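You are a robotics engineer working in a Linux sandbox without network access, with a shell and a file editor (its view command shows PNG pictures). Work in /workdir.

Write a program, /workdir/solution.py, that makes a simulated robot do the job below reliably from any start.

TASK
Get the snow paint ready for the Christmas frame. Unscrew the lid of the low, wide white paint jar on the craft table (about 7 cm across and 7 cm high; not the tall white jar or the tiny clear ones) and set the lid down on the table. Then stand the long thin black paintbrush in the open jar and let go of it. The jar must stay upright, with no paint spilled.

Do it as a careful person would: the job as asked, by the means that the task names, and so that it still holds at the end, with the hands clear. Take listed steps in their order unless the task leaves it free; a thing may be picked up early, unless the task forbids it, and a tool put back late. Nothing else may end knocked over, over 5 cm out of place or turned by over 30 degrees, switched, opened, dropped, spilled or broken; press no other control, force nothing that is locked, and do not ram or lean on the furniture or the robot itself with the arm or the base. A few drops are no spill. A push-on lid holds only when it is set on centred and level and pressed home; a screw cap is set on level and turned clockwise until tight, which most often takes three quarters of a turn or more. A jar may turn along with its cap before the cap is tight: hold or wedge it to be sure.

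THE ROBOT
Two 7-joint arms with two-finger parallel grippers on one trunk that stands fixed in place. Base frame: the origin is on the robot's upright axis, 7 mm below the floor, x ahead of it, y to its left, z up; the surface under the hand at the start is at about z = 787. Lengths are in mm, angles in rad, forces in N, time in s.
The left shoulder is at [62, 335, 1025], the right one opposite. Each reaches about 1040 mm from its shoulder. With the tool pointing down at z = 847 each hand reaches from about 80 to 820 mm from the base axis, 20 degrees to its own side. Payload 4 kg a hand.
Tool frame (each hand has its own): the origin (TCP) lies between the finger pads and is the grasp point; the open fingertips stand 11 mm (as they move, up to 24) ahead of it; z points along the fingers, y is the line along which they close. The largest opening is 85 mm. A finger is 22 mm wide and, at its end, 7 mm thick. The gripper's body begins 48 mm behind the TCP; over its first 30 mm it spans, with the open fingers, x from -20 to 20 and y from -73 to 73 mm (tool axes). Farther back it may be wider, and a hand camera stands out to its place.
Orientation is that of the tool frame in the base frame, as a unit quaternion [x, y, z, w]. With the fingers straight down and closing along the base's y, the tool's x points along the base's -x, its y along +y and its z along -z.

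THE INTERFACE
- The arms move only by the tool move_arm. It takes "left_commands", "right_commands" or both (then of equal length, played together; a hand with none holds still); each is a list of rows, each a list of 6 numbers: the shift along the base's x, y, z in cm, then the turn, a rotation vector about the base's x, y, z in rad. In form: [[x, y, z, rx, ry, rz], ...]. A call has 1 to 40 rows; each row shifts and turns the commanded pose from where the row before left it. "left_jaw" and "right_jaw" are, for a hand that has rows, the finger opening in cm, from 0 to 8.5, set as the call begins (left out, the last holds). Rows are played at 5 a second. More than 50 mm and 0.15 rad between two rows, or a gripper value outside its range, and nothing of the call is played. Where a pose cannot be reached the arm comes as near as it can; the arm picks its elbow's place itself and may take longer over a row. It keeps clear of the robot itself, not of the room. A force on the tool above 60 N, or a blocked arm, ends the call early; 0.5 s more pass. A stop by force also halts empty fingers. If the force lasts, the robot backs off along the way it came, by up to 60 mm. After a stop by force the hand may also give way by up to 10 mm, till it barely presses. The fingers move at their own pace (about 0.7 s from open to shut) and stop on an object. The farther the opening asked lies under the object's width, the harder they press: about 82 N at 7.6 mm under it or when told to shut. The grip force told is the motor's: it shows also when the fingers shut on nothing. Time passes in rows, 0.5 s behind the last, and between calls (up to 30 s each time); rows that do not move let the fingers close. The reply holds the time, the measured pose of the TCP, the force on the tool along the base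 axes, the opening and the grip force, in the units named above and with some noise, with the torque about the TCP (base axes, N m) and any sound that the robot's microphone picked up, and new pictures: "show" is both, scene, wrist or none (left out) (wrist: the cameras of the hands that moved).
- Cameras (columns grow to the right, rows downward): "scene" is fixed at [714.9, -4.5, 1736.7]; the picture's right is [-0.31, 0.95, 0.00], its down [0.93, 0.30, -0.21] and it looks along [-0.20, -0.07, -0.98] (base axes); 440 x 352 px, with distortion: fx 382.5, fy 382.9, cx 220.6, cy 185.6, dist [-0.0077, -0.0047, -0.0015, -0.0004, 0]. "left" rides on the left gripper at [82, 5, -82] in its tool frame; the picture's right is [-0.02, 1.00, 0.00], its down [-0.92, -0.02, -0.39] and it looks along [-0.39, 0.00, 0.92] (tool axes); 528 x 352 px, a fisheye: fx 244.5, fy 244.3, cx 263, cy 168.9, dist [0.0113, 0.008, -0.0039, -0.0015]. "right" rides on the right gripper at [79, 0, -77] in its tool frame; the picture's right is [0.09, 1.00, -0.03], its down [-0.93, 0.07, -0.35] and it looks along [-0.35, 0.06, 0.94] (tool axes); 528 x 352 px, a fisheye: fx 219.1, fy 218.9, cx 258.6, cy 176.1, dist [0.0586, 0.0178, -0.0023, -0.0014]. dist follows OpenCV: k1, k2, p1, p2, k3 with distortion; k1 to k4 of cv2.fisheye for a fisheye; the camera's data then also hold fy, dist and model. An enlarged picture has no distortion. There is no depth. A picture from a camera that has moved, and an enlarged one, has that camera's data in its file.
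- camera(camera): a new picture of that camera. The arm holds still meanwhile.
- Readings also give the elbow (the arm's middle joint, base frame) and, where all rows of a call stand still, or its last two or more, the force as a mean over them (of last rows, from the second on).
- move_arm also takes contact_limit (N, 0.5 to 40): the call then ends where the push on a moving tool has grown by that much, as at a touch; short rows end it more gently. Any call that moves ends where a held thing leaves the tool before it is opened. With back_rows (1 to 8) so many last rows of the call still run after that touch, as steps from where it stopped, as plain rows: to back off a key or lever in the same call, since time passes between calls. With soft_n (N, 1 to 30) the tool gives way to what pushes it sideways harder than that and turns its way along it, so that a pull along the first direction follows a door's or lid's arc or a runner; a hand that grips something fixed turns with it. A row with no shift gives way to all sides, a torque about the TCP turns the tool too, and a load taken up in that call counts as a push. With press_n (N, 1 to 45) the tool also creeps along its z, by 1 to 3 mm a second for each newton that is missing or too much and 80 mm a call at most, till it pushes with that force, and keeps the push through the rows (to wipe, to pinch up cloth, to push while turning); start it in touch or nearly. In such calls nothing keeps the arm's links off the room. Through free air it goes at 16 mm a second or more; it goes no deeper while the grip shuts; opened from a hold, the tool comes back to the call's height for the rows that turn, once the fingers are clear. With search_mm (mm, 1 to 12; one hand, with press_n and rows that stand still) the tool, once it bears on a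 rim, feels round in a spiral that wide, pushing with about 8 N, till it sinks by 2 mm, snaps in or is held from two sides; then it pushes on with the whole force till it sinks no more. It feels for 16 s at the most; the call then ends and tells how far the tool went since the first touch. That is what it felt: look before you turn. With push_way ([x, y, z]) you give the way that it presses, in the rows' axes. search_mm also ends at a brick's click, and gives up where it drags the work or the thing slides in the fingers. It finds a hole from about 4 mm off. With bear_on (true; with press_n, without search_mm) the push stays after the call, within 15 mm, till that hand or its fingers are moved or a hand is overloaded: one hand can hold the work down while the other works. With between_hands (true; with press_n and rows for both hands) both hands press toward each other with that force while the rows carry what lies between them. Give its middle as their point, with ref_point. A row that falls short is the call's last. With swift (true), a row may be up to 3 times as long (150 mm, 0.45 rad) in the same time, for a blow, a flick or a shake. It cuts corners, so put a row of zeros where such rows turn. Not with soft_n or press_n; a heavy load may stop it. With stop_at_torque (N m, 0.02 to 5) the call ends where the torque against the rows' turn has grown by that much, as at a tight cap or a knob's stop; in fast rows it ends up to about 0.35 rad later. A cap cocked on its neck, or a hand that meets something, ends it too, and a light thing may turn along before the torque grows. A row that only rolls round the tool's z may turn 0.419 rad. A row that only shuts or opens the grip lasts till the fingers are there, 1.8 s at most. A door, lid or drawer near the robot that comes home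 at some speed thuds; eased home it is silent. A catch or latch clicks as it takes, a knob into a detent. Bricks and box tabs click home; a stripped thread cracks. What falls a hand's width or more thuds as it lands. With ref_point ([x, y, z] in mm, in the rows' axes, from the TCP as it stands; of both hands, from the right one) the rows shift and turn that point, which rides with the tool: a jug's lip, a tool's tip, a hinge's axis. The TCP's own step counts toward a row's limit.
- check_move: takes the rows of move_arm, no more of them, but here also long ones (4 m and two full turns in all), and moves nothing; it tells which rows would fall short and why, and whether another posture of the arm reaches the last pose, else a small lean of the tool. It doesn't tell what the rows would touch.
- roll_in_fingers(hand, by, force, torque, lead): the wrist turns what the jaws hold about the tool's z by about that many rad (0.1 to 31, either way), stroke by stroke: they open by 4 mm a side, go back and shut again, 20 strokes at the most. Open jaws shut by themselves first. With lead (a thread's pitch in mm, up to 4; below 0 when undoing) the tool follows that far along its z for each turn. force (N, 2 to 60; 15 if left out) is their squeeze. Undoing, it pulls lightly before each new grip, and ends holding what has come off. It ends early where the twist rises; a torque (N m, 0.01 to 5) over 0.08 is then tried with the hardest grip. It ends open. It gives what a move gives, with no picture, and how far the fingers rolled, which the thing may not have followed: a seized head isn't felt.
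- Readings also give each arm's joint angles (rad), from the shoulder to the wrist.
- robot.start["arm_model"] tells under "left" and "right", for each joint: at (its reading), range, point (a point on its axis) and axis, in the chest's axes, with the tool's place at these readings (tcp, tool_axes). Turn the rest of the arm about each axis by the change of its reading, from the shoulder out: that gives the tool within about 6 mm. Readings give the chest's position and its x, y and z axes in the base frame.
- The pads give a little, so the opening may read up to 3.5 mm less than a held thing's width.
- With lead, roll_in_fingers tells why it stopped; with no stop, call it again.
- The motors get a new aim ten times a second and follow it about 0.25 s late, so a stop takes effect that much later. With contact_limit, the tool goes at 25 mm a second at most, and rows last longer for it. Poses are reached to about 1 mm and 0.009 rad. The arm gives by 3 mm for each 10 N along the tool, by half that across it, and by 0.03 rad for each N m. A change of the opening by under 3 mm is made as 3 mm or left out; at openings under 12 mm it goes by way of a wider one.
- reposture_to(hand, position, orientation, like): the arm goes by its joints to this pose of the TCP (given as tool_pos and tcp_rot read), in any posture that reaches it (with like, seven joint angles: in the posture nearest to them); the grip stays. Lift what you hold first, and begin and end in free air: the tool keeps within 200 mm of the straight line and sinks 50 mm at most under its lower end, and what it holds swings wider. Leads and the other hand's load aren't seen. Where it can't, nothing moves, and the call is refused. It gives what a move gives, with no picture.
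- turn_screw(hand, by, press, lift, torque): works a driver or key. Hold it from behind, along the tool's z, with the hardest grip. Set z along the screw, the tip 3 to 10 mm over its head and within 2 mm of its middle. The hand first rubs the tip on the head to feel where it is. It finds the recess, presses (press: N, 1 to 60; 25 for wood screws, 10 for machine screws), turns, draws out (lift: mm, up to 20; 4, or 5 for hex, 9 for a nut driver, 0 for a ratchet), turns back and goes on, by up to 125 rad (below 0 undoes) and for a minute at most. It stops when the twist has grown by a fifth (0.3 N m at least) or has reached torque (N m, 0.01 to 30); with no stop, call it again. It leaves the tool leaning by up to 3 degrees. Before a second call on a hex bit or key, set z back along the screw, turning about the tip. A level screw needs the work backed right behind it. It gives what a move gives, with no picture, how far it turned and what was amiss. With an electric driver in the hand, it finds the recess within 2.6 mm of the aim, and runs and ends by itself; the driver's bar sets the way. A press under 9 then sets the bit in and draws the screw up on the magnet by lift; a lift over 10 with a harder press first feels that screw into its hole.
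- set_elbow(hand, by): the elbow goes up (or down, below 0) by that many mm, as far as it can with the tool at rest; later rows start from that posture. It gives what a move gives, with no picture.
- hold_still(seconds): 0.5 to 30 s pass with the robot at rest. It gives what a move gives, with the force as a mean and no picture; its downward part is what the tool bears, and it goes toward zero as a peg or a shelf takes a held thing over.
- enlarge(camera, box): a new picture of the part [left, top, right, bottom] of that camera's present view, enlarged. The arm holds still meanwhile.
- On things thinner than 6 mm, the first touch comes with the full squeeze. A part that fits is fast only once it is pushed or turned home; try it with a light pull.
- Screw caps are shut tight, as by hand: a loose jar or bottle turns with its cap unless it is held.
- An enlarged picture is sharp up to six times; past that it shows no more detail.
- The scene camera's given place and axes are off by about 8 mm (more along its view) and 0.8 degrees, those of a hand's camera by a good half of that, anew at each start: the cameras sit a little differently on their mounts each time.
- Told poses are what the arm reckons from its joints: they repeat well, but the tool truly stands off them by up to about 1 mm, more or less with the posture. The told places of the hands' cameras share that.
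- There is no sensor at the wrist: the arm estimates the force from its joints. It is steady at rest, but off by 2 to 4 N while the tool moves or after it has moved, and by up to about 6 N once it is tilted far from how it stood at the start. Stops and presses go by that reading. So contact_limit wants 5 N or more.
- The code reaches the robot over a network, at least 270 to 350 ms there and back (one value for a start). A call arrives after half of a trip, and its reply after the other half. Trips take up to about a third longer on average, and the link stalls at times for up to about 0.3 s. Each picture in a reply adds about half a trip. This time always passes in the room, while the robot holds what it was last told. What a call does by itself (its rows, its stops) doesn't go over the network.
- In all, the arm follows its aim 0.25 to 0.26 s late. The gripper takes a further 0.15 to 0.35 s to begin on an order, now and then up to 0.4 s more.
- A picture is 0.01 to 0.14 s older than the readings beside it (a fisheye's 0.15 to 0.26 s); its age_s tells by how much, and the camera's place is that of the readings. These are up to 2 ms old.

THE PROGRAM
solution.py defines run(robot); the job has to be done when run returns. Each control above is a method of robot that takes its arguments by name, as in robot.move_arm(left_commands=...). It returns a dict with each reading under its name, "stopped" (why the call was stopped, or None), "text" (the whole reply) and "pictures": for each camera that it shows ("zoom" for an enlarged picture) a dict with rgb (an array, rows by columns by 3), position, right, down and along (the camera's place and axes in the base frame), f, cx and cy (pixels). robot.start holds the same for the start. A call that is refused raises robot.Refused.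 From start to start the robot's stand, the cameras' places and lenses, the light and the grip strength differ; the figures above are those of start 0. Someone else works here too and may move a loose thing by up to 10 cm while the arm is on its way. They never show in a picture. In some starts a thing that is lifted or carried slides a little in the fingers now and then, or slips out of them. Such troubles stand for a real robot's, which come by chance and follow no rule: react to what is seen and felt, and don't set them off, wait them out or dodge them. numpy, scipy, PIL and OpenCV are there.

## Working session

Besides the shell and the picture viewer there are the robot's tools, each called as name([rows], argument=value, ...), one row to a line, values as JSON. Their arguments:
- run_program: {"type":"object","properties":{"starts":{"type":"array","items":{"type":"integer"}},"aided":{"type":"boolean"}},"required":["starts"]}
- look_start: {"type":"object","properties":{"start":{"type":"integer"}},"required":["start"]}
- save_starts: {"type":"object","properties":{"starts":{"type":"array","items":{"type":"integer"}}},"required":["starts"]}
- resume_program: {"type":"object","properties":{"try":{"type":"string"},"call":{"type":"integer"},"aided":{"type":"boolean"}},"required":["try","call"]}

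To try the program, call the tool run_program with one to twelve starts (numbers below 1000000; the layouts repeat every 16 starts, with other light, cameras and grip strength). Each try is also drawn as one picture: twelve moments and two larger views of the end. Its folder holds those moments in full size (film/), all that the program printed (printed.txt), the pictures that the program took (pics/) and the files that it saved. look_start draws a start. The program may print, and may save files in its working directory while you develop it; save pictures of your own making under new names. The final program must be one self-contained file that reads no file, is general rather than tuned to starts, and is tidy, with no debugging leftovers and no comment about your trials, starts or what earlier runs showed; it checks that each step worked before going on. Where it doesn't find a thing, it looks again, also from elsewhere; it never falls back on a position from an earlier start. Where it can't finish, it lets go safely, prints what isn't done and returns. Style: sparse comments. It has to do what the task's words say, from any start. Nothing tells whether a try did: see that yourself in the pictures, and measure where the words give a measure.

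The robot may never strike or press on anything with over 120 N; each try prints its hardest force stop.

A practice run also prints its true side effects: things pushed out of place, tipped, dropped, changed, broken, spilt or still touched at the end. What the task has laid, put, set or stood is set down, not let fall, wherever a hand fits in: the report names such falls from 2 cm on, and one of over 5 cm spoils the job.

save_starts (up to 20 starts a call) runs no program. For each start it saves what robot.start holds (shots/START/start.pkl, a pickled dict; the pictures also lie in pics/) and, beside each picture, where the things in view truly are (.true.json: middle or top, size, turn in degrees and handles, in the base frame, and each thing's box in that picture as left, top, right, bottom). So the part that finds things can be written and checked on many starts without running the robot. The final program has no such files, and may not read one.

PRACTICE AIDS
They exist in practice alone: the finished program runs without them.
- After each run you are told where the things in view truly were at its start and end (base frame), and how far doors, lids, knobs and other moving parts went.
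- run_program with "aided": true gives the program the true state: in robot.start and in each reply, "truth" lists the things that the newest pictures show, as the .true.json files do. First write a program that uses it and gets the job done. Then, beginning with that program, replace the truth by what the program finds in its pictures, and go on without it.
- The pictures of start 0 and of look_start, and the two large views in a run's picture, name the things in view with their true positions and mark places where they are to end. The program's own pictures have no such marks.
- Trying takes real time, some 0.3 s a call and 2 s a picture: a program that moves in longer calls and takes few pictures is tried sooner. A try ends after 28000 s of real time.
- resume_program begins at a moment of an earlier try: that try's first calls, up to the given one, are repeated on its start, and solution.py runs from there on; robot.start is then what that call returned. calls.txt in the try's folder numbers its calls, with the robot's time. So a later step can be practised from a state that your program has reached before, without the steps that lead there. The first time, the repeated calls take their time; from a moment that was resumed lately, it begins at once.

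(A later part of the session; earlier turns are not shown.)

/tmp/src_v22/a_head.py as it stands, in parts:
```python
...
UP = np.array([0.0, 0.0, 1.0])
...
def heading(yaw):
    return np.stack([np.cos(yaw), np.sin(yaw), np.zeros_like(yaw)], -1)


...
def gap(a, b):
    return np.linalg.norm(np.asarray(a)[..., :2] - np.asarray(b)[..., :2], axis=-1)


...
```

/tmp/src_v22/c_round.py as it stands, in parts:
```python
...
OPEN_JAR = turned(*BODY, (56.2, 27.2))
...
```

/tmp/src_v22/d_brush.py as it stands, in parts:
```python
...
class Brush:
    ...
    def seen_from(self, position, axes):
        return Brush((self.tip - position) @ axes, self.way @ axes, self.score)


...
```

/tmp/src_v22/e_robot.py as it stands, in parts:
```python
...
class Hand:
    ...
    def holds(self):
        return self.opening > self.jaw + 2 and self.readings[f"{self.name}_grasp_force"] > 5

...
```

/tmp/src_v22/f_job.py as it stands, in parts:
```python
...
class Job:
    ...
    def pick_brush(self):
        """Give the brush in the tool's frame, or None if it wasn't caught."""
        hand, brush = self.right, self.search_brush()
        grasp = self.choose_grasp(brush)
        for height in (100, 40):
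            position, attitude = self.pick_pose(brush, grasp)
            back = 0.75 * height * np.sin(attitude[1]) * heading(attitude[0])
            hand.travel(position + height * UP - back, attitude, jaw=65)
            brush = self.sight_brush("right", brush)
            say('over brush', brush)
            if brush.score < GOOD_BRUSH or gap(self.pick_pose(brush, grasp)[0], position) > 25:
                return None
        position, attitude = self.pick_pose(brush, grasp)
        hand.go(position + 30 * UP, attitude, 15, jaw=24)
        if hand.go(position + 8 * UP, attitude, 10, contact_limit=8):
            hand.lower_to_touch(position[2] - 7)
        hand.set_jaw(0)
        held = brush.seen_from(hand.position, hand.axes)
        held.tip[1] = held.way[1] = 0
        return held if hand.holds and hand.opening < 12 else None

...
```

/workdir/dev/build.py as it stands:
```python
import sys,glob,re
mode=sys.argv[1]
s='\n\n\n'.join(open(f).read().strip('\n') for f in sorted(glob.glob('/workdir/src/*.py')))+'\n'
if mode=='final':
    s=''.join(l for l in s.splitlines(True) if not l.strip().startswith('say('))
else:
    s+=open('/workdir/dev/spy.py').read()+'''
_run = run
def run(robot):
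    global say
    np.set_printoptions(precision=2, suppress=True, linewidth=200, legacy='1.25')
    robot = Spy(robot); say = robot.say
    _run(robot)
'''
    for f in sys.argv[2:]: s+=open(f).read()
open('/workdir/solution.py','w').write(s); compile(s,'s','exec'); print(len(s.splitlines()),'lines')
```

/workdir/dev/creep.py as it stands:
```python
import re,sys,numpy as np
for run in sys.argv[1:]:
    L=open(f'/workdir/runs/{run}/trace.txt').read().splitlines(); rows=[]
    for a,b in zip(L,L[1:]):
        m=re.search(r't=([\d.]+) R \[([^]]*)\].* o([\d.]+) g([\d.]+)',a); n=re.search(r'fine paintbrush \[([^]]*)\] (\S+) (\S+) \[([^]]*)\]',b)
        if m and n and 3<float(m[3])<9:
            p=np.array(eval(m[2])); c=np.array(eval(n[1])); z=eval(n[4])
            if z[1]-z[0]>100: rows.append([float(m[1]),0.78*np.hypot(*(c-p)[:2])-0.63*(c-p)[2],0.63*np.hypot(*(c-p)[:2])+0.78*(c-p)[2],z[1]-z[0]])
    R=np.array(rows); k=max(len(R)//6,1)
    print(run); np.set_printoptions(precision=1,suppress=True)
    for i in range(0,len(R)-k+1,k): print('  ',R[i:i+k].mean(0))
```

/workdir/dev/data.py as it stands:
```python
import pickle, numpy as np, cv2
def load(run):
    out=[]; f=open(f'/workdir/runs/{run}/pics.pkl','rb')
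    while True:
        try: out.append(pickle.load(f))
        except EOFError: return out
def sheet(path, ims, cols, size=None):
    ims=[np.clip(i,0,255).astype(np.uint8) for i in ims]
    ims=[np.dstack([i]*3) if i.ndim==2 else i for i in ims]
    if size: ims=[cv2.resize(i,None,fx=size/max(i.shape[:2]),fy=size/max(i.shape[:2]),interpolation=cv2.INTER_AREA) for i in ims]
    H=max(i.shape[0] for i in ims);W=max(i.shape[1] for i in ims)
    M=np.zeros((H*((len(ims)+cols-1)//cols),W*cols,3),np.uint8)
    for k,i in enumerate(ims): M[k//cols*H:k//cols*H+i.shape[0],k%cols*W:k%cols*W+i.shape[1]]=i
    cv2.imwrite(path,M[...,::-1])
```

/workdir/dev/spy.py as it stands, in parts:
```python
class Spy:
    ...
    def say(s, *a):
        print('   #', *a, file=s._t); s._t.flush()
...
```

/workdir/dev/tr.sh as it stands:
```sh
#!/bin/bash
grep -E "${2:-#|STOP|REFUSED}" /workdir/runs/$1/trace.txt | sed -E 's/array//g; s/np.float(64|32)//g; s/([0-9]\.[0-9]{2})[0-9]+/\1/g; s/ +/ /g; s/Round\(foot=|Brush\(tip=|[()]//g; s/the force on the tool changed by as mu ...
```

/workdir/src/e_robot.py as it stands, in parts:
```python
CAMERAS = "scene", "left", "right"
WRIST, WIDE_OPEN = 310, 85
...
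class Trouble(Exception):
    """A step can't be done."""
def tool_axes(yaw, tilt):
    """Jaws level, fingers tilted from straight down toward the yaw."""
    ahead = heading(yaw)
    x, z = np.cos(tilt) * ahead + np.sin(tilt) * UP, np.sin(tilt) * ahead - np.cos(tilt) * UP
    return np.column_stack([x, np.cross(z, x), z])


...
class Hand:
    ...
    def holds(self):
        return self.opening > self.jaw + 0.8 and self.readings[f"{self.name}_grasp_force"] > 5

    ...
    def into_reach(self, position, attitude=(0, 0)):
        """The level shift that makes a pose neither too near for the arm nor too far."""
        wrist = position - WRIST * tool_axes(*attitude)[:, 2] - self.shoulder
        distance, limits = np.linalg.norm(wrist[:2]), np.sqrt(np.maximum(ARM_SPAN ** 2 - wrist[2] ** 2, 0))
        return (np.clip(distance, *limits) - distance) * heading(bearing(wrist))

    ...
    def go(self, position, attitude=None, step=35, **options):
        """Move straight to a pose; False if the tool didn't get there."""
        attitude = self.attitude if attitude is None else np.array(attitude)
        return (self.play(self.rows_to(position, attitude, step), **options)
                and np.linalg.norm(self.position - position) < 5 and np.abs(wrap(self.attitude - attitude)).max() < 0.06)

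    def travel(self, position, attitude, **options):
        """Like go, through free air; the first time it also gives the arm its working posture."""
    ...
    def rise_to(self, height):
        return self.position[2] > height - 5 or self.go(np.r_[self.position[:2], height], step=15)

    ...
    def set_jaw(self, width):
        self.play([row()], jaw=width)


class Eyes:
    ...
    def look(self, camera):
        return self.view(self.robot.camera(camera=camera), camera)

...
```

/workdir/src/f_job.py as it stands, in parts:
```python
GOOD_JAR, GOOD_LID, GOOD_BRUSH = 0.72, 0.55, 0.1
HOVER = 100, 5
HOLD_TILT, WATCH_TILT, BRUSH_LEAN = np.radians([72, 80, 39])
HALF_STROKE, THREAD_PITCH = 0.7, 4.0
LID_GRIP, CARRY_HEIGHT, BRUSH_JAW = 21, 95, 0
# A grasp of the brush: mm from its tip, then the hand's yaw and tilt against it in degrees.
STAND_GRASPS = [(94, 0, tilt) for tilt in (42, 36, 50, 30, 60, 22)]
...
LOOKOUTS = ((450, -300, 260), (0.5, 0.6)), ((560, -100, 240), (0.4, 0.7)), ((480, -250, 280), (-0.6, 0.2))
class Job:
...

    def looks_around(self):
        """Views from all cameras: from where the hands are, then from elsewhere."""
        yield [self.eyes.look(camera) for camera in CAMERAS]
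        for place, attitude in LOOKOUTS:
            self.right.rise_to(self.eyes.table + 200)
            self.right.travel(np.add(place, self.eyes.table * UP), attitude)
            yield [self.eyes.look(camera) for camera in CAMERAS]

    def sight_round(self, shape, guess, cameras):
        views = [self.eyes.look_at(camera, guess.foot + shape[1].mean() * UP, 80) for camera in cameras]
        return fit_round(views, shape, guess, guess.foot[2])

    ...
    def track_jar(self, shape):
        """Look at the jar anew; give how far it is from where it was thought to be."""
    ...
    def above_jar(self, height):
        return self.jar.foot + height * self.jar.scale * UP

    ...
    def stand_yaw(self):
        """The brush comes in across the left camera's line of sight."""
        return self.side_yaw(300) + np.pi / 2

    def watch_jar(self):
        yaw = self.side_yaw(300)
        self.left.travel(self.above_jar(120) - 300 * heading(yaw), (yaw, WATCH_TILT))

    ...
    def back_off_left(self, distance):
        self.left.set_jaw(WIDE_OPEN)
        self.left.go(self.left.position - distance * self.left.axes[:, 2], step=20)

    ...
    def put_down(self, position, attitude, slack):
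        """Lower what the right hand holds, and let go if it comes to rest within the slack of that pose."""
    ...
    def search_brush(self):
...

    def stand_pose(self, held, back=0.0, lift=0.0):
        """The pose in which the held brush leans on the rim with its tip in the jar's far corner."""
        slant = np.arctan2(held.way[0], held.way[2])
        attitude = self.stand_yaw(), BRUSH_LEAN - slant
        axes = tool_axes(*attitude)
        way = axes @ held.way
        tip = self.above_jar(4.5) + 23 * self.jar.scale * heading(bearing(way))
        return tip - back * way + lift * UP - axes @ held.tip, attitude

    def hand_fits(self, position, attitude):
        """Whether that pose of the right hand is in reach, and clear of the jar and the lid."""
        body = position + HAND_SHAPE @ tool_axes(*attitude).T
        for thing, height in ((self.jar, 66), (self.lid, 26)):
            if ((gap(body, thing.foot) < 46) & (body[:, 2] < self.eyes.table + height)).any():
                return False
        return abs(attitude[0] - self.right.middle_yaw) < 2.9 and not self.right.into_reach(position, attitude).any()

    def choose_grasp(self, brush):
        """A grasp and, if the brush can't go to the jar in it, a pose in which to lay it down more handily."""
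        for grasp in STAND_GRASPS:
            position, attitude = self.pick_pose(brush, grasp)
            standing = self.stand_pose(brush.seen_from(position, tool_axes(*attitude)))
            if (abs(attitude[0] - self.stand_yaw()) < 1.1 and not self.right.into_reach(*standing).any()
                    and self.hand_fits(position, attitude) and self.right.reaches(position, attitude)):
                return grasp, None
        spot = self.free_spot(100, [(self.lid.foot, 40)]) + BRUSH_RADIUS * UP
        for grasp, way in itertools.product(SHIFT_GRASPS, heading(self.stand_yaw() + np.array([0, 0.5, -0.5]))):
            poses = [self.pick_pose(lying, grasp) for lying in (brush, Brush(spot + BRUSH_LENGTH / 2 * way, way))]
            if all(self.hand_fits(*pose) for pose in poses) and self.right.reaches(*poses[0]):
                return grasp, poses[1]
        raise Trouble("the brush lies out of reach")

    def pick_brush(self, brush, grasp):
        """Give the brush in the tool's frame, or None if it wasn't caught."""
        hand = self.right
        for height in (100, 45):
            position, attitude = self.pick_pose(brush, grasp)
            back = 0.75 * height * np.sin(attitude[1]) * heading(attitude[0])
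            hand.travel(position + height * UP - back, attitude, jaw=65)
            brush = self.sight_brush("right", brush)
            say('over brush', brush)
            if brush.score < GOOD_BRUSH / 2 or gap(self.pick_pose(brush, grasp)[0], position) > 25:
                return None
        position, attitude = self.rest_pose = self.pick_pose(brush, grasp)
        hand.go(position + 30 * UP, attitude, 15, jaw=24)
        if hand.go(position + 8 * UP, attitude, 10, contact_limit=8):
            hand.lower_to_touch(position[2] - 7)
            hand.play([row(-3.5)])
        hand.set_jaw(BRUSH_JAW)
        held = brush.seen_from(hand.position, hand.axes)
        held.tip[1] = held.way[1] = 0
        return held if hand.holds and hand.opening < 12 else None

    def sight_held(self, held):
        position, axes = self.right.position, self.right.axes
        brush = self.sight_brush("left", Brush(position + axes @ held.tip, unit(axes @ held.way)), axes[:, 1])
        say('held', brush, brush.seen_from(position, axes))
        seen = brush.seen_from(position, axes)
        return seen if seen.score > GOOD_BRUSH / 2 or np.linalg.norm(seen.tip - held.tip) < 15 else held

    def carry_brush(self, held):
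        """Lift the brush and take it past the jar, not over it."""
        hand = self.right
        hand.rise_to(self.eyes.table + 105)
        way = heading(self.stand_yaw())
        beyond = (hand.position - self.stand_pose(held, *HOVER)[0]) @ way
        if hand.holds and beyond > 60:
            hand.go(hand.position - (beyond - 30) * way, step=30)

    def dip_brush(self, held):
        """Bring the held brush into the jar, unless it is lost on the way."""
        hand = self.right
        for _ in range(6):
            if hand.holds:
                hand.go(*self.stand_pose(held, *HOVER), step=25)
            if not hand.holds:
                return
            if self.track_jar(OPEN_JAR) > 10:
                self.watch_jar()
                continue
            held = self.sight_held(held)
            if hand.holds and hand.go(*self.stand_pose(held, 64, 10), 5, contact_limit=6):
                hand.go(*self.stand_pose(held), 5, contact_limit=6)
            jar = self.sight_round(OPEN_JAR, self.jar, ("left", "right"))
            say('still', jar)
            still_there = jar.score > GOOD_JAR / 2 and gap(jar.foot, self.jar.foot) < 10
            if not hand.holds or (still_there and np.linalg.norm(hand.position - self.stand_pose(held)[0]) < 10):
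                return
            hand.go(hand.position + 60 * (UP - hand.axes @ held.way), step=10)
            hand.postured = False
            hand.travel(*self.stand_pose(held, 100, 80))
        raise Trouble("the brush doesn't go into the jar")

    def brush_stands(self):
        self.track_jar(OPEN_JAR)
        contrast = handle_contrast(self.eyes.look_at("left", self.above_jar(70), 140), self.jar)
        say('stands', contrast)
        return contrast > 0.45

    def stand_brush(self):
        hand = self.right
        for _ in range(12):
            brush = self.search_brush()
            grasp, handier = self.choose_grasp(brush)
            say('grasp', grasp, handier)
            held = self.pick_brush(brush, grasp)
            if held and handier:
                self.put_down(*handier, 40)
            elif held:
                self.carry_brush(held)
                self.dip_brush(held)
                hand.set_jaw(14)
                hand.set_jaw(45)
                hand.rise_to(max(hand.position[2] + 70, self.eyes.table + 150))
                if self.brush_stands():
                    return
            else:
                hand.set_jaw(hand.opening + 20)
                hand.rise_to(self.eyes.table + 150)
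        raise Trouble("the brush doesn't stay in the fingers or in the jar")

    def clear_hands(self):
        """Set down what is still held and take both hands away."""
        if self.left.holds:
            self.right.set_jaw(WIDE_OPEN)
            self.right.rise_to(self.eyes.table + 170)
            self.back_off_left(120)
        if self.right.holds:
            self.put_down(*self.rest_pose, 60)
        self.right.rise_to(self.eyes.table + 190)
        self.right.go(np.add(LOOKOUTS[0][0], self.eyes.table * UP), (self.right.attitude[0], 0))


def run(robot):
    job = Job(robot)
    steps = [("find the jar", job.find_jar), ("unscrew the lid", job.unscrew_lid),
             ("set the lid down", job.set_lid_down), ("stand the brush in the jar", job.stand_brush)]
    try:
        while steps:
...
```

run_program(starts=[1,7,30], aided=true)

```text
start 1: the program ran to its end; ended at 270 s after 123 calls; force stops 0; side effects: brush was dropped, not set down; picture: runs/025_start1/film.png
truly, at the start (base frame, mm): snow paint jar middle [565.0, -51.0, 799.0], turned -100.0 degrees; fine paintbrush middle [749.0, 135.0, 774.0], turned 25.0 degrees; snow paint jar lid middle [565.0, -51.0, 829.0], turned -100.0 degrees; soft dusting brush middle [587.0, -210.0, 776.0], turned -79.0 degrees; flat paintbrush middle [650.0, -226.0, 775.0], turned -88.0 degrees; clear wrapper middle [685.0, 154.0, 776.0], its own corners [[651.0, 157.0, 771.0], [660.0, 133.0, 771.0], [718.0, 158.0, 771.0], [713.0, 173.0, 771.0]], 72% lying open
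truly, at the end (base frame, mm): snow paint jar middle [565.0, -51.0, 799.0], turned -100.0 degrees; clear wrapper middle [685.0, 154.0, 776.0], its own corners [[651.0, 157.0, 771.0], [660.0, 133.0, 771.0], [718.0, 158.0, 771.0], [713.0, 173.0, 771.0]], 72% lying open; soft dusting brush middle [587.0, -210.0, 776.0], turned -79.0 degrees; snow paint jar lid middle [565.0, -51.0, 829.0], turned -100.0 degrees; fox card middle [599.0, 470.0, 771.0], turned -4.0 degrees; flat paintbrush middle [650.0, -226.0, 775.0], turned -88.0 degrees; paste spatula middle [777.0, 80.0, 778.0], turned -144.0 degrees; frosted paper sprig middle [690.0, 484.0, 771.0], turned 48.0 degrees; Christmas frame middle [800.0, 309.0, 785.0], turned -84.0 degrees; paper deer cutout middle [714.0, 466.0, 771.0], turned 26.0 degrees; small sorting dish middle [709.0, -59.0, 784.0], turned -39.0 degrees; sponge middle [778.0, -340.0, 787.0]; paper hat cutout middle [659.0, 560.0, 771.0], turned 104.0 degrees; paper leaf middle [738.0, 512.0, 771.0], turned -33.0 degrees; paper baubles cutout middle [711.0, 541.0, 772.0], turned -128.0 degrees; paper leaf sprig middle [774.0, 479.0, 771.0], turned -66.0 degrees
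o6.4 g35.5 held 131s n64 LOST [448.  -6. 948.] [127.0, -138.0, 49.0]
the brush is not to be seen

start 7: the program ran to its end; ended at 374 s after 175 calls; force stops 0; side effects: brush is still touched; picture: runs/025_start7/film.png
truly, at the start (base frame, mm): snow paint jar middle [574.0, -53.0, 815.0], turned -81.0 degrees; fine paintbrush middle [762.0, 177.0, 790.0], turned 25.0 degrees; snow paint jar lid middle [574.0, -53.0, 845.0], turned -81.0 degrees; soft dusting brush middle [644.0, -252.0, 792.0], turned -89.0 degrees; flat paintbrush middle [675.0, -146.0, 792.0], turned -74.0 degrees; clear wrapper middle [698.0, 196.0, 792.0], its own corners [[664.0, 199.0, 787.0], [672.0, 175.0, 787.0], [730.0, 200.0, 787.0], [726.0, 215.0, 788.0]], 72% lying open; paste spatula middle [790.0, 122.0, 794.0], turned -144.0 degrees; small sorting dish middle [762.0, -24.0, 800.0], turned -129.0 degrees
truly, at the end (base frame, mm): snow paint jar middle [574.0, -53.0, 815.0], turned -81.0 degrees; fine paintbrush middle [447.0, -13.0, 968.0], turned 26.0 degrees; snow paint jar lid middle [574.0, -53.0, 845.0], turned -81.0 degrees; clear wrapper middle [698.0, 196.0, 792.0], its own corners [[664.0, 199.0, 787.0], [672.0, 175.0, 787.0], [730.0, 200.0, 787.0], [726.0, 215.0, 788.0]], 72% lying open; flat paintbrush middle [675.0, -146.0, 792.0], turned -74.0 degrees; paste spatula middle [790.0, 122.0, 794.0], turned -144.0 degrees; small sorting dish middle [762.0, -24.0, 800.0], turned -129.0 degrees; soft dusting brush middle [644.0, -252.0, 792.0], turned -89.0 degrees; Christmas frame middle [812.0, 351.0, 801.0], turned -84.0 degrees; fox card middle [673.0, 548.0, 788.0], turned -35.0 degrees; paper deer cutout middle [725.0, 508.0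, 788.0], turned 26.0 degrees; frosted paper sprig middle [702.0, 525.0, 787.0], turned 48.0 degrees
o6.5 g66.9 held 301s n141 kept [455.  -9. 992.] [447.0, -13.0, 968.0]

start 30: the program ran to its end; ended at 243 s after 99 calls; force stops 0; side effects: brush on the floor; brush was dropped, not set down; picture: runs/025_start30/film.png
truly, at the start (base frame, mm): snow paint jar middle [621.0, -170.0, 804.0], turned -88.0 degrees; fine paintbrush middle [803.0, 22.0, 779.0], turned 19.0 degrees; snow paint jar lid middle [621.0, -170.0, 834.0], turned -88.0 degrees; soft dusting brush middle [624.0, -372.0, 781.0], turned -88.0 degrees; flat paintbrush middle [714.0, -349.0, 780.0], turned -97.0 degrees; clear wrapper middle [741.0, 47.0, 781.0], its own corners [[707.0, 53.0, 776.0], [713.0, 29.0, 776.0], [774.0, 48.0, 776.0], [770.0, 63.0, 776.0]], 72% lying open; small sorting dish middle [821.0, -237.0, 788.0], turned -79.0 degrees; sponge middle [788.0, -458.0, 792.0]
truly, at the end (base frame, mm): snow paint jar middle [621.0, -170.0, 804.0], turned -88.0 degrees; snow paint jar lid middle [621.0, -170.0, 834.0], turned -88.0 degrees; clear wrapper middle [741.0, 47.0, 781.0], its own corners [[707.0, 53.0, 776.0], [713.0, 29.0, 776.0], [774.0, 48.0, 776.0], [770.0, 63.0, 776.0]], 72% lying open; soft dusting brush middle [624.0, -372.0, 781.0], turned -88.0 degrees; paste spatula middle [824.0, -36.0, 783.0], turned -150.0 degrees; flat paintbrush middle [714.0, -349.0, 780.0], turned -97.0 degrees; Christmas frame middle [871.0, 189.0, 790.0], turned -90.0 degrees; fox card middle [736.0, 403.0, 776.0], turned 102.0 degrees; frosted paper sprig middle [779.0, 374.0, 776.0], turned 42.0 degrees; paper deer cutout middle [801.0, 354.0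, 777.0], turned 20.0 degrees; small sorting dish middle [821.0, -237.0, 788.0], turned -79.0 degrees
o6.3 g48.1 held 97s n46 LOST [ 502. -128.  956.] [294.0, -333.0, -1.0]
the brush is not to be seen
```

```bash
cd /workdir && python3 dev/creep.py 025_start{1,7,30}; for s in 1 7 30; do grep -h -A3 'STOP.*as much' runs/025_start$s/trace.txt | sed -E 's/ q\[[^]]*\]//; s/STOP.*//' | cut -c1-100; done
```

```text
025_start1
   [ 83.7  23.9 -11.5 143.8]
   [103.   23.9 -11.5 143.7]
   [122.7  23.6 -11.4 143.6]
   [142.1  23.6 -11.5 143.7]
   [161.6  23.8 -11.5 144. ]
   [181.1  23.7 -11.3 143.6]
025_start7
   [103.   21.9 -12.1 143.7]
   [150.4  22.  -12.1 143.8]
   [198.1  22.  -12.1 143.6]
   [245.9  22.  -12.2 143.7]
   [293.3  22.  -12.2 143.7]
   [341.3  22.1 -12.  143.6]
025_start30
   [ 81.2  23.3 -14.  144.4]
   [ 95.2  23.2 -14.2 144.4]
   [108.7  23.2 -13.9 144.6]
   [122.6  23.3 -14.5 144. ]
   [136.8  24.1 -14.6 144.6]
   [150.4  24.5 -14.7 145.1]
28 move_arm t=63.0 R [790.1,17.5,801.1] F[3.6,0.7,-2.0] Mz0.07 o23.7 g0.1 
29 move_arm t=64.0 R [790.4,17.4,801.0] F[2.5,0.6,1.8] Mz0.04 o23.7 g0.0
30 move_arm t=66.3 R [791.1,16.6,801.3] F[4.1,0.7,1.8] Mz-0.25 o6.3 g48.1
31 move_arm t=68.3 R [790.6,16.6,877.8] F[1.8,0.8,-2.6] Mz-0.06 o6.3 g47.4
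```

```bash
cd /workdir && for s in 025_start1 025_start7 025_start30 024_start3; do echo $s; sed -n '/^2[6-9] move/,/^34 /p' runs/$s/trace.txt | sed -E 's/ q\[[^]]*\]//; s/STOP.*/STOP/; s/move_arm//; s/ Mz[^ ]*//; s/ *TRUTH fine paintbrush/   b/' | cut -c1-100 | head -11; done
```

```text
025_start1
26  t=60.2 R [737.1,129.9,825.8] F[-0.9,0.3,0.9] o24.0 g0.0
27  t=61.9 R [736.8,131.0,803.8] F[-0.9,0.7,3.2] o24.0 g0.1
28  t=64.3 R [737.9,130.9,795.5] F[-0.9,-1.2,8.4] o24.0 g0.1
29  t=65.2 R [737.9,131.0,795.5] F[-2.9,-2.6,11.6] o24.4 g0.9
30  t=67.0 R [738.6,132.7,795.8] F[-2.7,-0.7,11.1] o6.4 g35.5
   b [749.0, 138.0, 774.0] 25.0 11 [770.0, 777.0]
31  t=69.0 R [737.1,130.6,865.3] F[0.8,1.2,1.3] o6.4 g35.2
   b [747.0, 135.0, 843.0] 25.0 12 [839.0, 847.0]
32  t=71.8 R [475.8,5.0,864.7] F[-1.4,2.0,-0.4] o6.4 g35.7
   b [486.0, 10.0, 841.0] 25.0 10 [837.0, 845.0]
33  t=75.2 R [447.8,-5.1,974.1] F[0.2,0.0,0.6] o6.4 g35.6
025_start7
26  t=63.4 R [749.8,172.0,843.0] F[-0.6,-0.5,-0.3] o23.5 g0.1
27  t=65.2 R [749.7,172.0,819.8] F[-1.2,-0.9,0.1] o23.5 g0.0
28  t=67.6 R [750.3,172.7,812.1] F[-2.1,-0.4,4.9] o23.5 g0.3
29  t=68.8 R [750.4,172.7,812.2] F[-3.3,-0.9,7.5] o24.0 g1.0
30  t=70.5 R [750.4,174.8,812.3] F[-2.6,0.5,8.6] o6.5 g66.9
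   b [761.0, 180.0, 790.0] 25.0 14 [786.0, 794.0]
31  t=72.6 R [749.9,171.5,883.9] F[0.2,0.7,-1.1] o6.5 g66.4
   b [761.0, 176.0, 862.0] 25.0 14 [858.0, 866.0]
32  t=75.7 R [466.7,34.7,883.7] F[0.9,-0.3,-0.3] o6.5 g66.6
   b [478.0, 39.0, 862.0] 25.0 14 [858.0, 866.0]
33  t=79.7 R [455.7,-8.7,988.9] F[0.6,0.2,-0.4] o6.5 g66.0
025_start30
26  t=58.9 R [788.8,18.3,831.9] F[2.6,1.8,-0.4] o23.7 g0.2
27  t=60.6 R [790.0,17.5,808.1] F[2.2,0.3,-1.8] o23.7 g0.0
28  t=63.0 R [790.1,17.5,801.1] F[3.6,0.7,-2.0] o23.7 g0.1 STOP
29  t=64.0 R [790.4,17.4,801.0] F[2.5,0.6,1.8] o23.7 g0.0
30  t=66.3 R [791.1,16.6,801.3] F[4.1,0.7,1.8] o6.3 g48.1
31  t=68.3 R [790.6,16.6,877.8] F[1.8,0.8,-2.6] o6.3 g47.4
   b [803.0, 21.0, 855.0] 19.0 9 [852.0, 859.0]
32  t=71.1 R [526.1,-111.2,877.9] F[4.4,1.2,-2.9] o6.3 g47.6
   b [539.0, -107.0, 855.0] 19.0 9 [851.0, 859.0]
33  t=75.3 R [502.4,-126.9,980.6] F[-0.5,1.3,0.4] o6.3 g47.1
   b [494.0, -131.0, 955.0] 26.0 52 [883.0, 1027.0]
024_start3
26  t=61.9 R [783.5,65.0,837.6] F[0.8,0.9,-0.5] o24.0 g0.0
27  t=63.6 R [783.6,64.2,815.3] F[0.7,0.4,0.7] o24.0 g0.0
28  t=66.3 R [783.9,64.9,808.8] F[-1.2,2.9,0.4] o24.0 g0.1 STOP
29  t=67.8 R [784.1,64.5,809.0] F[-0.3,0.9,-0.2] o6.4 g41.6
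30  t=69.9 R [783.8,64.1,888.2] F[0.0,0.5,-0.5] o6.4 g42.1
   b [795.0, 68.0, 867.0] 17.0 9 [863.0, 871.0]
31  t=72.7 R [518.6,-65.4,888.3] F[2.0,1.6,-0.1] o6.4 g41.1
   b [529.0, -62.0, 867.0] 17.0 9 [863.0, 870.0]
32  t=76.6 R [483.2,-60.8,987.8] F[1.7,-0.5,-2.1] o6.4 g42.0
   b [474.0, -65.0, 966.0] 27.0 52 [893.0, 1038.0]
33  t=78.5 R [483.9,-61.1,964.0] F[1.2,0.7,1.8] o6.4 g41.5
```

```bash
cd /workdir && tail -32 runs/023_start7/trace.txt | grep -v 'camera\|enlarge\|# jar' | sed -E 's/ q\[[^]]*\]//; s/move_arm//; s/ Mz[^ ]*//; s/ *TRUTH fine paintbrush/   b/' | cut -c1-110 | tail -14; for s in 3 8 12; do echo $s; dev/tr.sh 023_start$s 'FORCED|TRUTH fine|# grasp|# slope|# put' | grep -A2 'FORCED.*\|slope' | grep -v 'o5[0-9]\|put down\|^--' | sed -E 's/ q\[[^]]*\]//; s/move_arm//; s/ F\[.*Mz[^ ]*//; s/ *TRUTH fine paintbrush/   b/' | cut -c1-110; done; grep -h 'left the tool' runs/015_start30/trace.txt | cut -c1-60
```

```text
   b [487.0, -95.0, 943.0] 27.0 52 [870.0, 1015.0]
   # held Brush(tip=array([535.27, -71.76, 871.71]), way=array([ 0.54,  0.26, -0.8 ]), score=0.18296902) Brush
161  t=306.1 R [519.6,-80.0,941.9] F[-0.7,0.0,0.6] o6.5 g65.9
   b [509.0, -86.0, 921.0] 27.0 50 [850.0, 991.0]
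162  t=309.9 R [553.1,-64.0,881.8] F[-0.2,2.1,1.5] o6.5 g66.7
   b [542.0, -69.0, 860.0] 26.0 50 [790.0, 931.0]
167  t=314.0 R [553.0,-63.6,882.0] F[-0.8,1.0,1.0] o14.0 g0.0
   b [542.0, -68.0, 858.0] 25.0 49 [789.0, 928.0]
168  t=315.7 R [553.0,-63.6,882.1] F[-0.8,1.0,1.1] o44.8 g0.1
169  t=317.5 R [553.3,-63.5,952.5] F[-0.4,-0.2,0.4] o44.8 g0.0
   # stands 1.0415149
176  t=322.6 R [553.6,-63.7,978.0] F[-0.6,0.2,0.6] o44.8 g0.1
177  t=325.1 R [448.4,-299.6,1048.2] F[-0.1,0.5,1.0] o44.8 g0.0
3
115  t=212.0 R [543.7,-133.4,940.7] o0.0 g34.0 STOP FORCED DROP
   b [513.0, -149.0, 817.0] 25.0 20 [783.0, 851.0]
 # slope [ 587.04, -114.59, 846.05], way=[0.85, 0.39, 0.34], score=0.53
 # grasp 94, 0, 0 [ 454.63, -327.93, 806.52], [0.46, 0. ]
   b [513.0, -149.0, 865.0] 24.0 20 [831.0, 899.0]
147  t=269.9 R [484.2,-232.0,878.2] o0.0 g34.9 STOP FORCED DROP
   b [486.0, -231.0, 788.0] 26.0 9 [784.0, 791.0]
8
110  t=207.8 R [614.3,-128.9,889.2] o0.0 g39.3 STOP FORCED DROP
   b [606.0, -130.0, 857.0] 25.0 46 [793.0, 921.0]
12
107  t=199.6 R [617.7,-68.8,877.9] o0.0 g40.2 STOP FORCED DROP
   b [633.0, -66.0, 775.0] 18.0 9 [771.0, 779.0]
 # slope [716.27, -37.71, 774.77], way=[ 0.96, 0.29, -0.01], score=0.49
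 # grasp 60, 0, 0 [ 494. , -281.2 , 796.45], [0.45, 0. ]
   b [633.0, -67.0, 847.0] 19.0 10 [843.0, 851.0]
162  t=274.3 R [607.5,-133.7,867.3] o0.0 g39.7 STOP FORCED DROP
   b [540.0, -145.0, 814.0] 11.0 95 [780.0, 848.0]
 # slope [611.37, -94.19, 774.16], way=[0.88, 0.47, 0.07], score=0.19
 # grasp 94, 0, 42 None
   b [528.0, -130.0, 856.0] 23.0 63 [852.0, 860.0]
71 move_arm t=139.4 R [778.5,14.7,891.6] F[2.1,1.7,-2.8] Mz-
99 move_arm t=184.8 R [775.4,14.3,891.0] F[2.5,1.5,-1.2] Mz-
```

```bash
cd /workdir && python3 - <<'E'
s=open('src/f_job.py').read()
def rep(a,b,cnt=1):
    global s
    assert s.count(a)>=1,a
    s=s.replace(a,b,cnt)
def between(a,b,new):
    global s
    i=s.index(a); j=s.index(b,i)
    s=s[:i]+new+s[j:]
rep("HOVER = 100, 5\nHOLD_TILT, WATCH_TILT, BRUSH_LEAN = np.radians([72, 80, 39])","HOLD_TILT, WATCH_TILT = np.radians([72, 80])")
rep("LID_GRIP, CARRY_HEIGHT, BRUSH_JAW = 21, 95, 0\n","""LID_GRIP, CARRY_HEIGHT = 21, 95
# The brush in the jar: its tip's mm past the axis and over the foot, then its lean in degrees.
IN_MOUTH, STANDING = (2, 42, 39), (23, 4.5, 39)
""")
rep("hand.set_jaw(BRUSH_JAW)","hand.set_jaw(0)")
between('    def looks_around','    def sight_round','''    def stand_back(self, lookout=LOOKOUTS[0]):
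        place, attitude = lookout
        self.right.rise_to(self.eyes.table + 190)
        self.right.postured = self.right.holds
        self.right.travel(np.add(place, self.eyes.table * UP), attitude)

    def looks_around(self):
        """Views from all cameras: from where the hands are, then from elsewhere."""
        yield [self.eyes.look(camera) for camera in CAMERAS]
        for lookout in LOOKOUTS:
            self.stand_back(lookout)
            yield [self.eyes.look(camera) for camera in CAMERAS]

''')
between('    def stand_pose','    def hand_fits','''    def dip_pose(self, held, past, height, lean):
        attitude = self.stand_yaw(), np.radians(lean) - np.arctan2(held.way[0], held.way[2])
        tip = self.above_jar(height) + past * self.jar.scale * heading(attitude[0])
        return tip - tool_axes(*attitude) @ held.tip, attitude

    def hover_pose(self, held):
        """The tip over the jar's mouth, the brush as level as the arm can hold it there."""
        poses = [self.dip_pose(held, 0, 72, lean) for lean in range(90, 35, -5)]
        return min(poses, key=lambda pose: np.linalg.norm(self.right.into_reach(*pose)))

''')
rep("standing = self.stand_pose(brush.seen_from(position, tool_axes(*attitude)))","standing = self.dip_pose(brush.seen_from(position, tool_axes(*attitude)), *STANDING)")
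between('    def carry_brush','    def brush_stands','''    def carry_brush(self, held):
        """Lift the brush and take it past the jar, not over it."""
        hand = self.right
        hand.rise_to(self.eyes.table + CARRY_HEIGHT)
        way, (hover, attitude) = heading(self.stand_yaw()), self.hover_pose(held)
        beyond = (hand.position - hover) @ way
        if hand.holds and beyond > 60:
            hand.go(np.r_[(hand.position - (beyond - 30) * way)[:2], hover[2]], attitude, 25)

    def dip_brush(self, held):
        """Tip the held brush into the jar; True once it reaches the bottom."""
        hand = self.right
        for _ in range(4):
            if hand.holds:
                hand.go(*self.hover_pose(held), 25)
            if not hand.holds:
                break
            if self.track_jar(OPEN_JAR) > 10:
                self.watch_jar()
                continue
            held = self.sight_held(held)
            standing = self.dip_pose(held, *STANDING)
            if hand.go(*self.dip_pose(held, *IN_MOUTH), 10):
                hand.go(*standing, 5, contact_limit=6)
            jar = self.sight_round(OPEN_JAR, self.jar, ("left", "right"))
            say('still', jar, hand.position - standing[0])
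            if not hand.holds:
                break
            if jar.score > GOOD_JAR / 2 and max(gap(jar.foot, self.jar.foot), np.linalg.norm(hand.position - standing[0])) < 10:
                return True
            hand.go(*self.dip_pose(held, *IN_MOUTH), 10)
        return False

''')
between('    def stand_brush','def run','''    def stand_brush(self):
        hand = self.right
        for _ in range(12):
            brush = self.search_brush()
            grasp, handier = self.choose_grasp(brush)
            say('grasp', grasp, handier)
            held = self.pick_brush(brush, grasp)
            if not held:
                hand.set_jaw(hand.opening + 20)
            elif handier:
                self.put_down(*handier, 40)
            else:
                self.carry_brush(held)
                if self.dip_brush(held):
                    hand.set_jaw(14)
                    hand.set_jaw(45)
                elif hand.holds:
                    self.put_down(*self.rest_pose, 40)
                hand.rise_to(self.eyes.table + 190)
                if self.brush_stands():
                    return
            if hand.holds:
                raise Trouble("the brush can't be laid down")
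            self.stand_back()
        raise Trouble("the brush doesn't stay in the fingers or in the jar")

    def clear_hands(self):
        """Set down what is still held and take both hands away."""
        if self.left.holds:
            self.right.set_jaw(WIDE_OPEN)
            self.right.rise_to(self.eyes.table + 170)
            self.back_off_left(120)
        if self.right.holds:
            self.put_down(*self.rest_pose, np.inf)
        self.right.rise_to(self.eyes.table + 190)
        self.right.go(np.add(LOOKOUTS[0][0], self.eyes.table * UP), (self.right.attitude[0], 0))


''')
open('src/f_job.py','w').write(s)
s=open('src/e_robot.py').read()
rep("self.opening > self.jaw + 0.8","self.opening > self.jaw + 2")
open('src/e_robot.py','w').write(s)
E
python3 dev/build.py dev
```

```text
978 lines
```

run_program(starts=[1,4,6,9,11,30], aided=true)

```text
start 1: the program ran to its end; ended at 289 s after 163 calls; force stops 0; side effects: none; picture: runs/026_start1/film.png
truly, at the start (base frame, mm): snow paint jar middle [565.0, -51.0, 799.0], turned -100.0 degrees; fine paintbrush middle [749.0, 135.0, 774.0], turned 25.0 degrees; snow paint jar lid middle [565.0, -51.0, 829.0], turned -100.0 degrees; soft dusting brush middle [587.0, -210.0, 776.0], turned -79.0 degrees; flat paintbrush middle [650.0, -226.0, 775.0], turned -88.0 degrees; clear wrapper middle [685.0, 154.0, 776.0], its own corners [[651.0, 157.0, 771.0], [660.0, 133.0, 771.0], [718.0, 158.0, 771.0], [713.0, 173.0, 771.0]], 72% lying open
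truly, at the end (base frame, mm): snow paint jar middle [570.0, -59.0, 799.0], turned -148.0 degrees; fine paintbrush middle [541.0, -74.0, 842.0], turned 26.0 degrees; snow paint jar lid middle [449.0, -25.0, 778.0], turned -75.0 degrees; clear wrapper middle [685.0, 154.0, 776.0], its own corners [[651.0, 157.0, 771.0], [660.0, 133.0, 771.0], [718.0, 158.0, 771.0], [713.0, 173.0, 771.0]], 72% lying open; soft dusting brush middle [587.0, -210.0, 776.0], turned -79.0 degrees; fox card middle [599.0, 470.0, 771.0], turned -4.0 degrees; flat paintbrush middle [650.0, -226.0, 775.0], turned -88.0 degrees; paste spatula middle [777.0, 80.0, 778.0], turned -144.0 degrees; Christmas frame middle [800.0, 309.0, 785.0], turned -84.0 degrees; frosted paper sprig middle [690.0, 484.0, 771.0], turned 48.0 degrees; paper deer cutout middle [714.0, 466.0, 771.0], turned 26.0 degrees; small sorting dish middle [709.0, -59.0, 784.0], turned -39.0 degrees; sponge middle [778.0, -340.0, 787.0]; paper hat cutout middle [659.0, 560.0, 771.0], turned 104.0 degrees; paper leaf middle [738.0, 512.0, 771.0], turned -33.0 degrees; paper baubles cutout middle [711.0, 541.0, 772.0], turned -128.0 degrees
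Done: the lid lies on the table and the brush stands in the jar.

start 4: the program ran to its end; ended at 133 s after 59 calls; force stops 0; side effects: none; picture: runs/026_start4/film.png
truly, at the start (base frame, mm): snow paint jar middle [613.0, -130.0, 817.0], turned -94.0 degrees; fine paintbrush middle [803.0, 41.0, 792.0], turned 22.0 degrees; snow paint jar lid middle [613.0, -130.0, 847.0], turned -94.0 degrees; soft dusting brush middle [622.0, -334.0, 794.0], turned -51.0 degrees; flat paintbrush middle [667.0, -277.0, 793.0], turned -54.0 degrees; clear wrapper middle [740.0, 63.0, 794.0], its own corners [[706.0, 68.0, 789.0], [713.0, 43.0, 789.0], [773.0, 66.0, 789.0], [769.0, 80.0, 789.0]], 72% lying open
truly, at the end (base frame, mm): snow paint jar middle [601.0, -123.0, 817.0], turned -26.0 degrees; fine paintbrush middle [803.0, 41.0, 792.0], turned 22.0 degrees; snow paint jar lid middle [601.0, -123.0, 851.0], turned 25.0 degrees; clear wrapper middle [740.0, 63.0, 794.0], its own corners [[706.0, 68.0, 789.0], [713.0, 43.0, 789.0], [773.0, 66.0, 789.0], [769.0, 80.0, 789.0]], 72% lying open; paste spatula middle [828.0, -16.0, 796.0], turned -147.0 degrees; flat paintbrush middle [667.0, -277.0, 793.0], turned -54.0 degrees; soft dusting brush middle [622.0, -334.0, 794.0], turned -51.0 degrees; small sorting dish middle [810.0, -199.0, 802.0], turned -98.0 degrees; Christmas frame middle [862.0, 212.0, 803.0], turned -87.0 degrees; fox card middle [718.0, 353.0, 789.0], turned -100.0 degrees; craft glue tube middle [970.0, -41.0, 798.0], turned -87.0 degrees; sponge middle [813.0, -395.0, 805.0]
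Not done: unscrew the lid, set the lid down, stand the brush in the jar (a hand has lost its grip on the jar or the lid).

start 6: the program ran to its end; ended at 135 s after 56 calls; force stops 0; side effects: none; picture: runs/026_start6/film.png
truly, at the start (base frame, mm): snow paint jar middle [582.0, -87.0, 808.0], turned -102.0 degrees; fine paintbrush middle [750.0, 157.0, 783.0], turned 29.0 degrees; snow paint jar lid middle [582.0, -87.0, 838.0], turned -102.0 degrees; soft dusting brush middle [678.0, -261.0, 785.0], turned -71.0 degrees; flat paintbrush middle [694.0, -165.0, 784.0], turned -71.0 degrees; clear wrapper middle [685.0, 172.0, 785.0], its own corners [[651.0, 172.0, 780.0], [661.0, 149.0, 780.0], [717.0, 178.0, 780.0], [711.0, 192.0, 780.0]], 72% lying open; sponge middle [820.0, -274.0, 796.0]
truly, at the end (base frame, mm): snow paint jar middle [579.0, -82.0, 808.0], turned -53.0 degrees; fine paintbrush middle [750.0, 157.0, 783.0], turned 29.0 degrees; snow paint jar lid middle [579.0, -82.0, 833.0], turned 75.0 degrees; paste spatula middle [781.0, 104.0, 787.0], turned -141.0 degrees; clear wrapper middle [685.0, 172.0, 785.0], its own corners [[651.0, 172.0, 780.0], [661.0, 149.0, 780.0], [717.0, 178.0, 780.0], [711.0, 192.0, 780.0]], 72% lying open; flat paintbrush middle [694.0, -165.0, 784.0], turned -71.0 degrees; small sorting dish middle [778.0, -42.0, 793.0], turned -131.0 degrees; soft dusting brush middle [678.0, -261.0, 785.0], turned -71.0 degrees; craft glue tube middle [925.0, 95.0, 789.0], turned 98.0 degrees; Christmas frame middle [789.0, 334.0, 794.0], turned -80.0 degrees; sponge middle [820.0, -274.0, 796.0]; holly leaf middle [923.0, 160.0, 782.0], turned -84.0 degrees
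Not done: unscrew the lid, set the lid down, stand the brush in the jar (a hand has lost its grip on the jar or the lid).

start 9: the program ran to its end; ended at 117 s after 52 calls; force stops 0; side effects: none; picture: runs/026_start9/film.png
truly, at the start (base frame, mm): snow paint jar middle [640.0, -107.0, 800.0], turned -77.0 degrees; fine paintbrush middle [793.0, 138.0, 775.0], turned 29.0 degrees; snow paint jar lid middle [640.0, -107.0, 830.0], turned -77.0 degrees; soft dusting brush middle [715.0, -279.0, 777.0], turned -77.0 degrees; flat paintbrush middle [752.0, -227.0, 776.0], turned -75.0 degrees; clear wrapper middle [727.0, 153.0, 777.0], its own corners [[693.0, 153.0, 772.0], [703.0, 130.0, 772.0], [759.0, 159.0, 772.0], [754.0, 173.0, 772.0]], 72% lying open
truly, at the end (base frame, mm): snow paint jar middle [628.0, -107.0, 800.0], turned -77.0 degrees; fine paintbrush middle [793.0, 138.0, 775.0], turned 29.0 degrees; snow paint jar lid middle [628.0, -107.0, 834.0], turned -36.0 degrees; paste spatula middle [823.0, 84.0, 779.0], turned -141.0 degrees; clear wrapper middle [727.0, 153.0, 777.0], its own corners [[693.0, 153.0, 772.0], [703.0, 130.0, 772.0], [759.0, 159.0, 772.0], [754.0, 173.0, 772.0]], 72% lying open; flat paintbrush middle [752.0, -227.0, 776.0], turned -75.0 degrees; small sorting dish middle [848.0, -75.0, 785.0], turned -113.0 degrees; soft dusting brush middle [715.0, -279.0, 777.0], turned -77.0 degrees; craft glue tube middle [967.0, 76.0, 781.0], turned 96.0 degrees; Christmas frame middle [832.0, 315.0, 786.0], turned -80.0 degrees; sponge middle [860.0, -328.0, 788.0]; holly leaf middle [965.0, 140.0, 774.0], turned -84.0 degrees; fox card middle [643.0, 421.0, 772.0], turned -78.0 degrees
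Not done: unscrew the lid, set the lid down, stand the brush in the jar (a hand has lost its grip on the jar or the lid).

start 11: the program ran to its end; ended at 233 s after 110 calls; force stops 0; side effects: none; picture: runs/026_start11/film.png
truly, at the start (base frame, mm): snow paint jar middle [585.0, -64.0, 809.0], turned -90.0 degrees; fine paintbrush middle [752.0, 160.0, 784.0], turned 26.0 degrees; snow paint jar lid middle [585.0, -64.0, 839.0], turned -90.0 degrees; soft dusting brush middle [611.0, -225.0, 786.0], turned -55.0 degrees; flat paintbrush middle [665.0, -216.0, 785.0], turned -58.0 degrees; clear wrapper middle [688.0, 178.0, 786.0], its own corners [[654.0, 181.0, 781.0], [662.0, 157.0, 781.0], [720.0, 183.0, 781.0], [715.0, 197.0, 781.0]], 72% lying open
truly, at the end (base frame, mm): snow paint jar middle [587.0, -68.0, 809.0], turned 133.0 degrees; fine paintbrush middle [752.0, 160.0, 784.0], turned 26.0 degrees; snow paint jar lid middle [587.0, -68.0, 834.0], turned -149.0 degrees; clear wrapper middle [688.0, 178.0, 786.0], its own corners [[654.0, 181.0, 781.0], [662.0, 157.0, 781.0], [720.0, 183.0, 781.0], [715.0, 197.0, 781.0]], 72% lying open; paste spatula middle [780.0, 105.0, 788.0], turned -144.0 degrees; small sorting dish middle [750.0, -98.0, 794.0], turned -125.0 degrees; soft dusting brush middle [611.0, -225.0, 786.0], turned -55.0 degrees; flat paintbrush middle [665.0, -216.0, 785.0], turned -58.0 degrees; Christmas frame middle [800.0, 335.0, 795.0], turned -83.0 degrees; craft glue tube middle [923.0, 89.0, 790.0], turned 94.0 degrees; holly leaf middle [925.0, 153.0, 783.0], turned -87.0 degrees; sponge middle [796.0, -308.0, 797.0]; small pine cone middle [939.0, 120.0, 790.0], turned -87.0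 degrees; pine needle pick middle [964.0, 62.0, 783.0], turned -29.0 degrees; green word label middle [961.0, 112.0, 782.0], turned 43.0 degrees
Not done: unscrew the lid, set the lid down, stand the brush in the jar (a hand has lost its grip on the jar or the lid).

start 30: the program ran to its end; ended at 143 s after 66 calls; force stops 0; side effects: none; picture: runs/026_start30/film.png
truly, at the start (base frame, mm): snow paint jar middle [621.0, -170.0, 804.0], turned -88.0 degrees; fine paintbrush middle [803.0, 22.0, 779.0], turned 19.0 degrees; snow paint jar lid middle [621.0, -170.0, 834.0], turned -88.0 degrees; soft dusting brush middle [624.0, -372.0, 781.0], turned -88.0 degrees; flat paintbrush middle [714.0, -349.0, 780.0], turned -97.0 degrees; clear wrapper middle [741.0, 47.0, 781.0], its own corners [[707.0, 53.0, 776.0], [713.0, 29.0, 776.0], [774.0, 48.0, 776.0], [770.0, 63.0, 776.0]], 72% lying open; small sorting dish middle [821.0, -237.0, 788.0], turned -79.0 degrees; sponge middle [788.0, -458.0, 792.0]
truly, at the end (base frame, mm): snow paint jar middle [618.0, -168.0, 804.0], turned 56.0 degrees; fine paintbrush middle [803.0, 22.0, 779.0], turned 19.0 degrees; snow paint jar lid middle [618.0, -167.0, 829.0], turned 133.0 degrees; clear wrapper middle [741.0, 47.0, 781.0], its own corners [[707.0, 53.0, 776.0], [713.0, 29.0, 776.0], [774.0, 48.0, 776.0], [770.0, 63.0, 776.0]], 72% lying open; paste spatula middle [824.0, -36.0, 783.0], turned -150.0 degrees; soft dusting brush middle [624.0, -372.0, 781.0], turned -88.0 degrees; small sorting dish middle [821.0, -237.0, 788.0], turned -79.0 degrees; flat paintbrush middle [714.0, -349.0, 780.0], turned -97.0 degrees; Christmas frame middle [871.0, 189.0, 790.0], turned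 -90.0 degrees; craft glue tube middle [965.0, -69.0, 785.0], turned 87.0 degrees; holly leaf middle [973.0, -5.0, 778.0], turned -94.0 degrees; small pine cone middle [983.0, -39.0, 785.0], turned -94.0 degrees; sponge middle [788.0, -458.0, 792.0]
Not done: unscrew the lid, set the lid down, stand the brush in the jar (a hand has lost its grip on the jar or the lid).
```

```bash
cd /workdir && for s in 1 4 6 9 11 30; do echo == $s; grep -A8 -m1 'pull [4-9]' runs/026_start$s/trace.txt | grep 'move_arm\|parted\|pull' | head -3| sed -E 's/array//g; s/([0-9]\.[0-9]{2})[0-9]+/\1/g; s/ +/ /g; s/Round\(foot=|[()]//g; s/ q\[[^]]*\]//; s/STOP.*/STOP/' | cut -c1-130; done; python3 - <<'E'
import sys; sys.path.insert(0,'dev')
from data import *
import re
t=open('runs/026_start4/trace.txt').read(); n=int(re.findall(r'(\d+) camera[^\n]*right[^\n]*\n   # parted',t)[0])
L=load('026_start4'); sheet('/workdir/v/a.png',[e['pic']['rgb'] for e in L if e['n'] in (n-1,n)],2)
E
```

```text
== 1
 # pull 6.89
41 move_arm t=94.9 R [564.2,-51.1,866.7] F[-2.2,0.5,1.4] Mz-0.25 o65.2 g32.4
 # parted [564.16, -51.38, 771.5 ], scale=1.00, score=0.50 [564.29, -52.21, 789.59], scale=1.01, score=0.68
== 4
 # pull 7.10
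41 move_arm t=97.5 R [611.4,-129.8,884.6] F[-1.3,-0.4,-0.5] Mz-0.12 o65.1 g60.2
 # parted [ 611.48, -131.17, 788.84], scale=0.99, score=0.48 [ 612.38, -130.78, 807.57], scale=1.01, score=0.62
== 6
 # pull 7.20
41 move_arm t=100.0 R [582.1,-87.7,874.7] F[1.2,1.6,2.8] Mz-0.16 o64.8 g78.2
 # parted [581.91, -88.23, 779.78], scale=1.00, score=0.45 [581.93, -88.01, 797.73], scale=1.02, score=0.66
== 9
 # pull 6.89
41 move_arm t=95.8 R [640.5,-107.7,866.2] F[-0.9,-1.4,0.0] Mz-0.12 o63.6 g72.0
 # parted [ 639.69, -107.77, 771.26], scale=1.00, score=0.49 [ 640.89, -108.13, 788.42], scale=1.02, score=0.62
== 11
 # pull 7.60
41 move_arm t=98.2 R [585.3,-63.9,878.1] F[1.9,1.1,-0.1] Mz-0.12 o64.4 g29.7
 # parted [584.47, -65. , 783.26], scale=0.99, score=0.46 [585.47, -64.64, 800.69], scale=1.01, score=0.61
== 30
 # pull 7.5
41 move_arm t=95.4 R [618.3,-170.1,871.6] F[0.5,-0.9,-2.0] Mz-0.06 o64.4 g47.6
 # parted [ 618.14, -171.57, 776.7 ], scale=1.00, score=0.49 [ 617.74, -171.27, 794.36], scale=1.02, score=0.67
```

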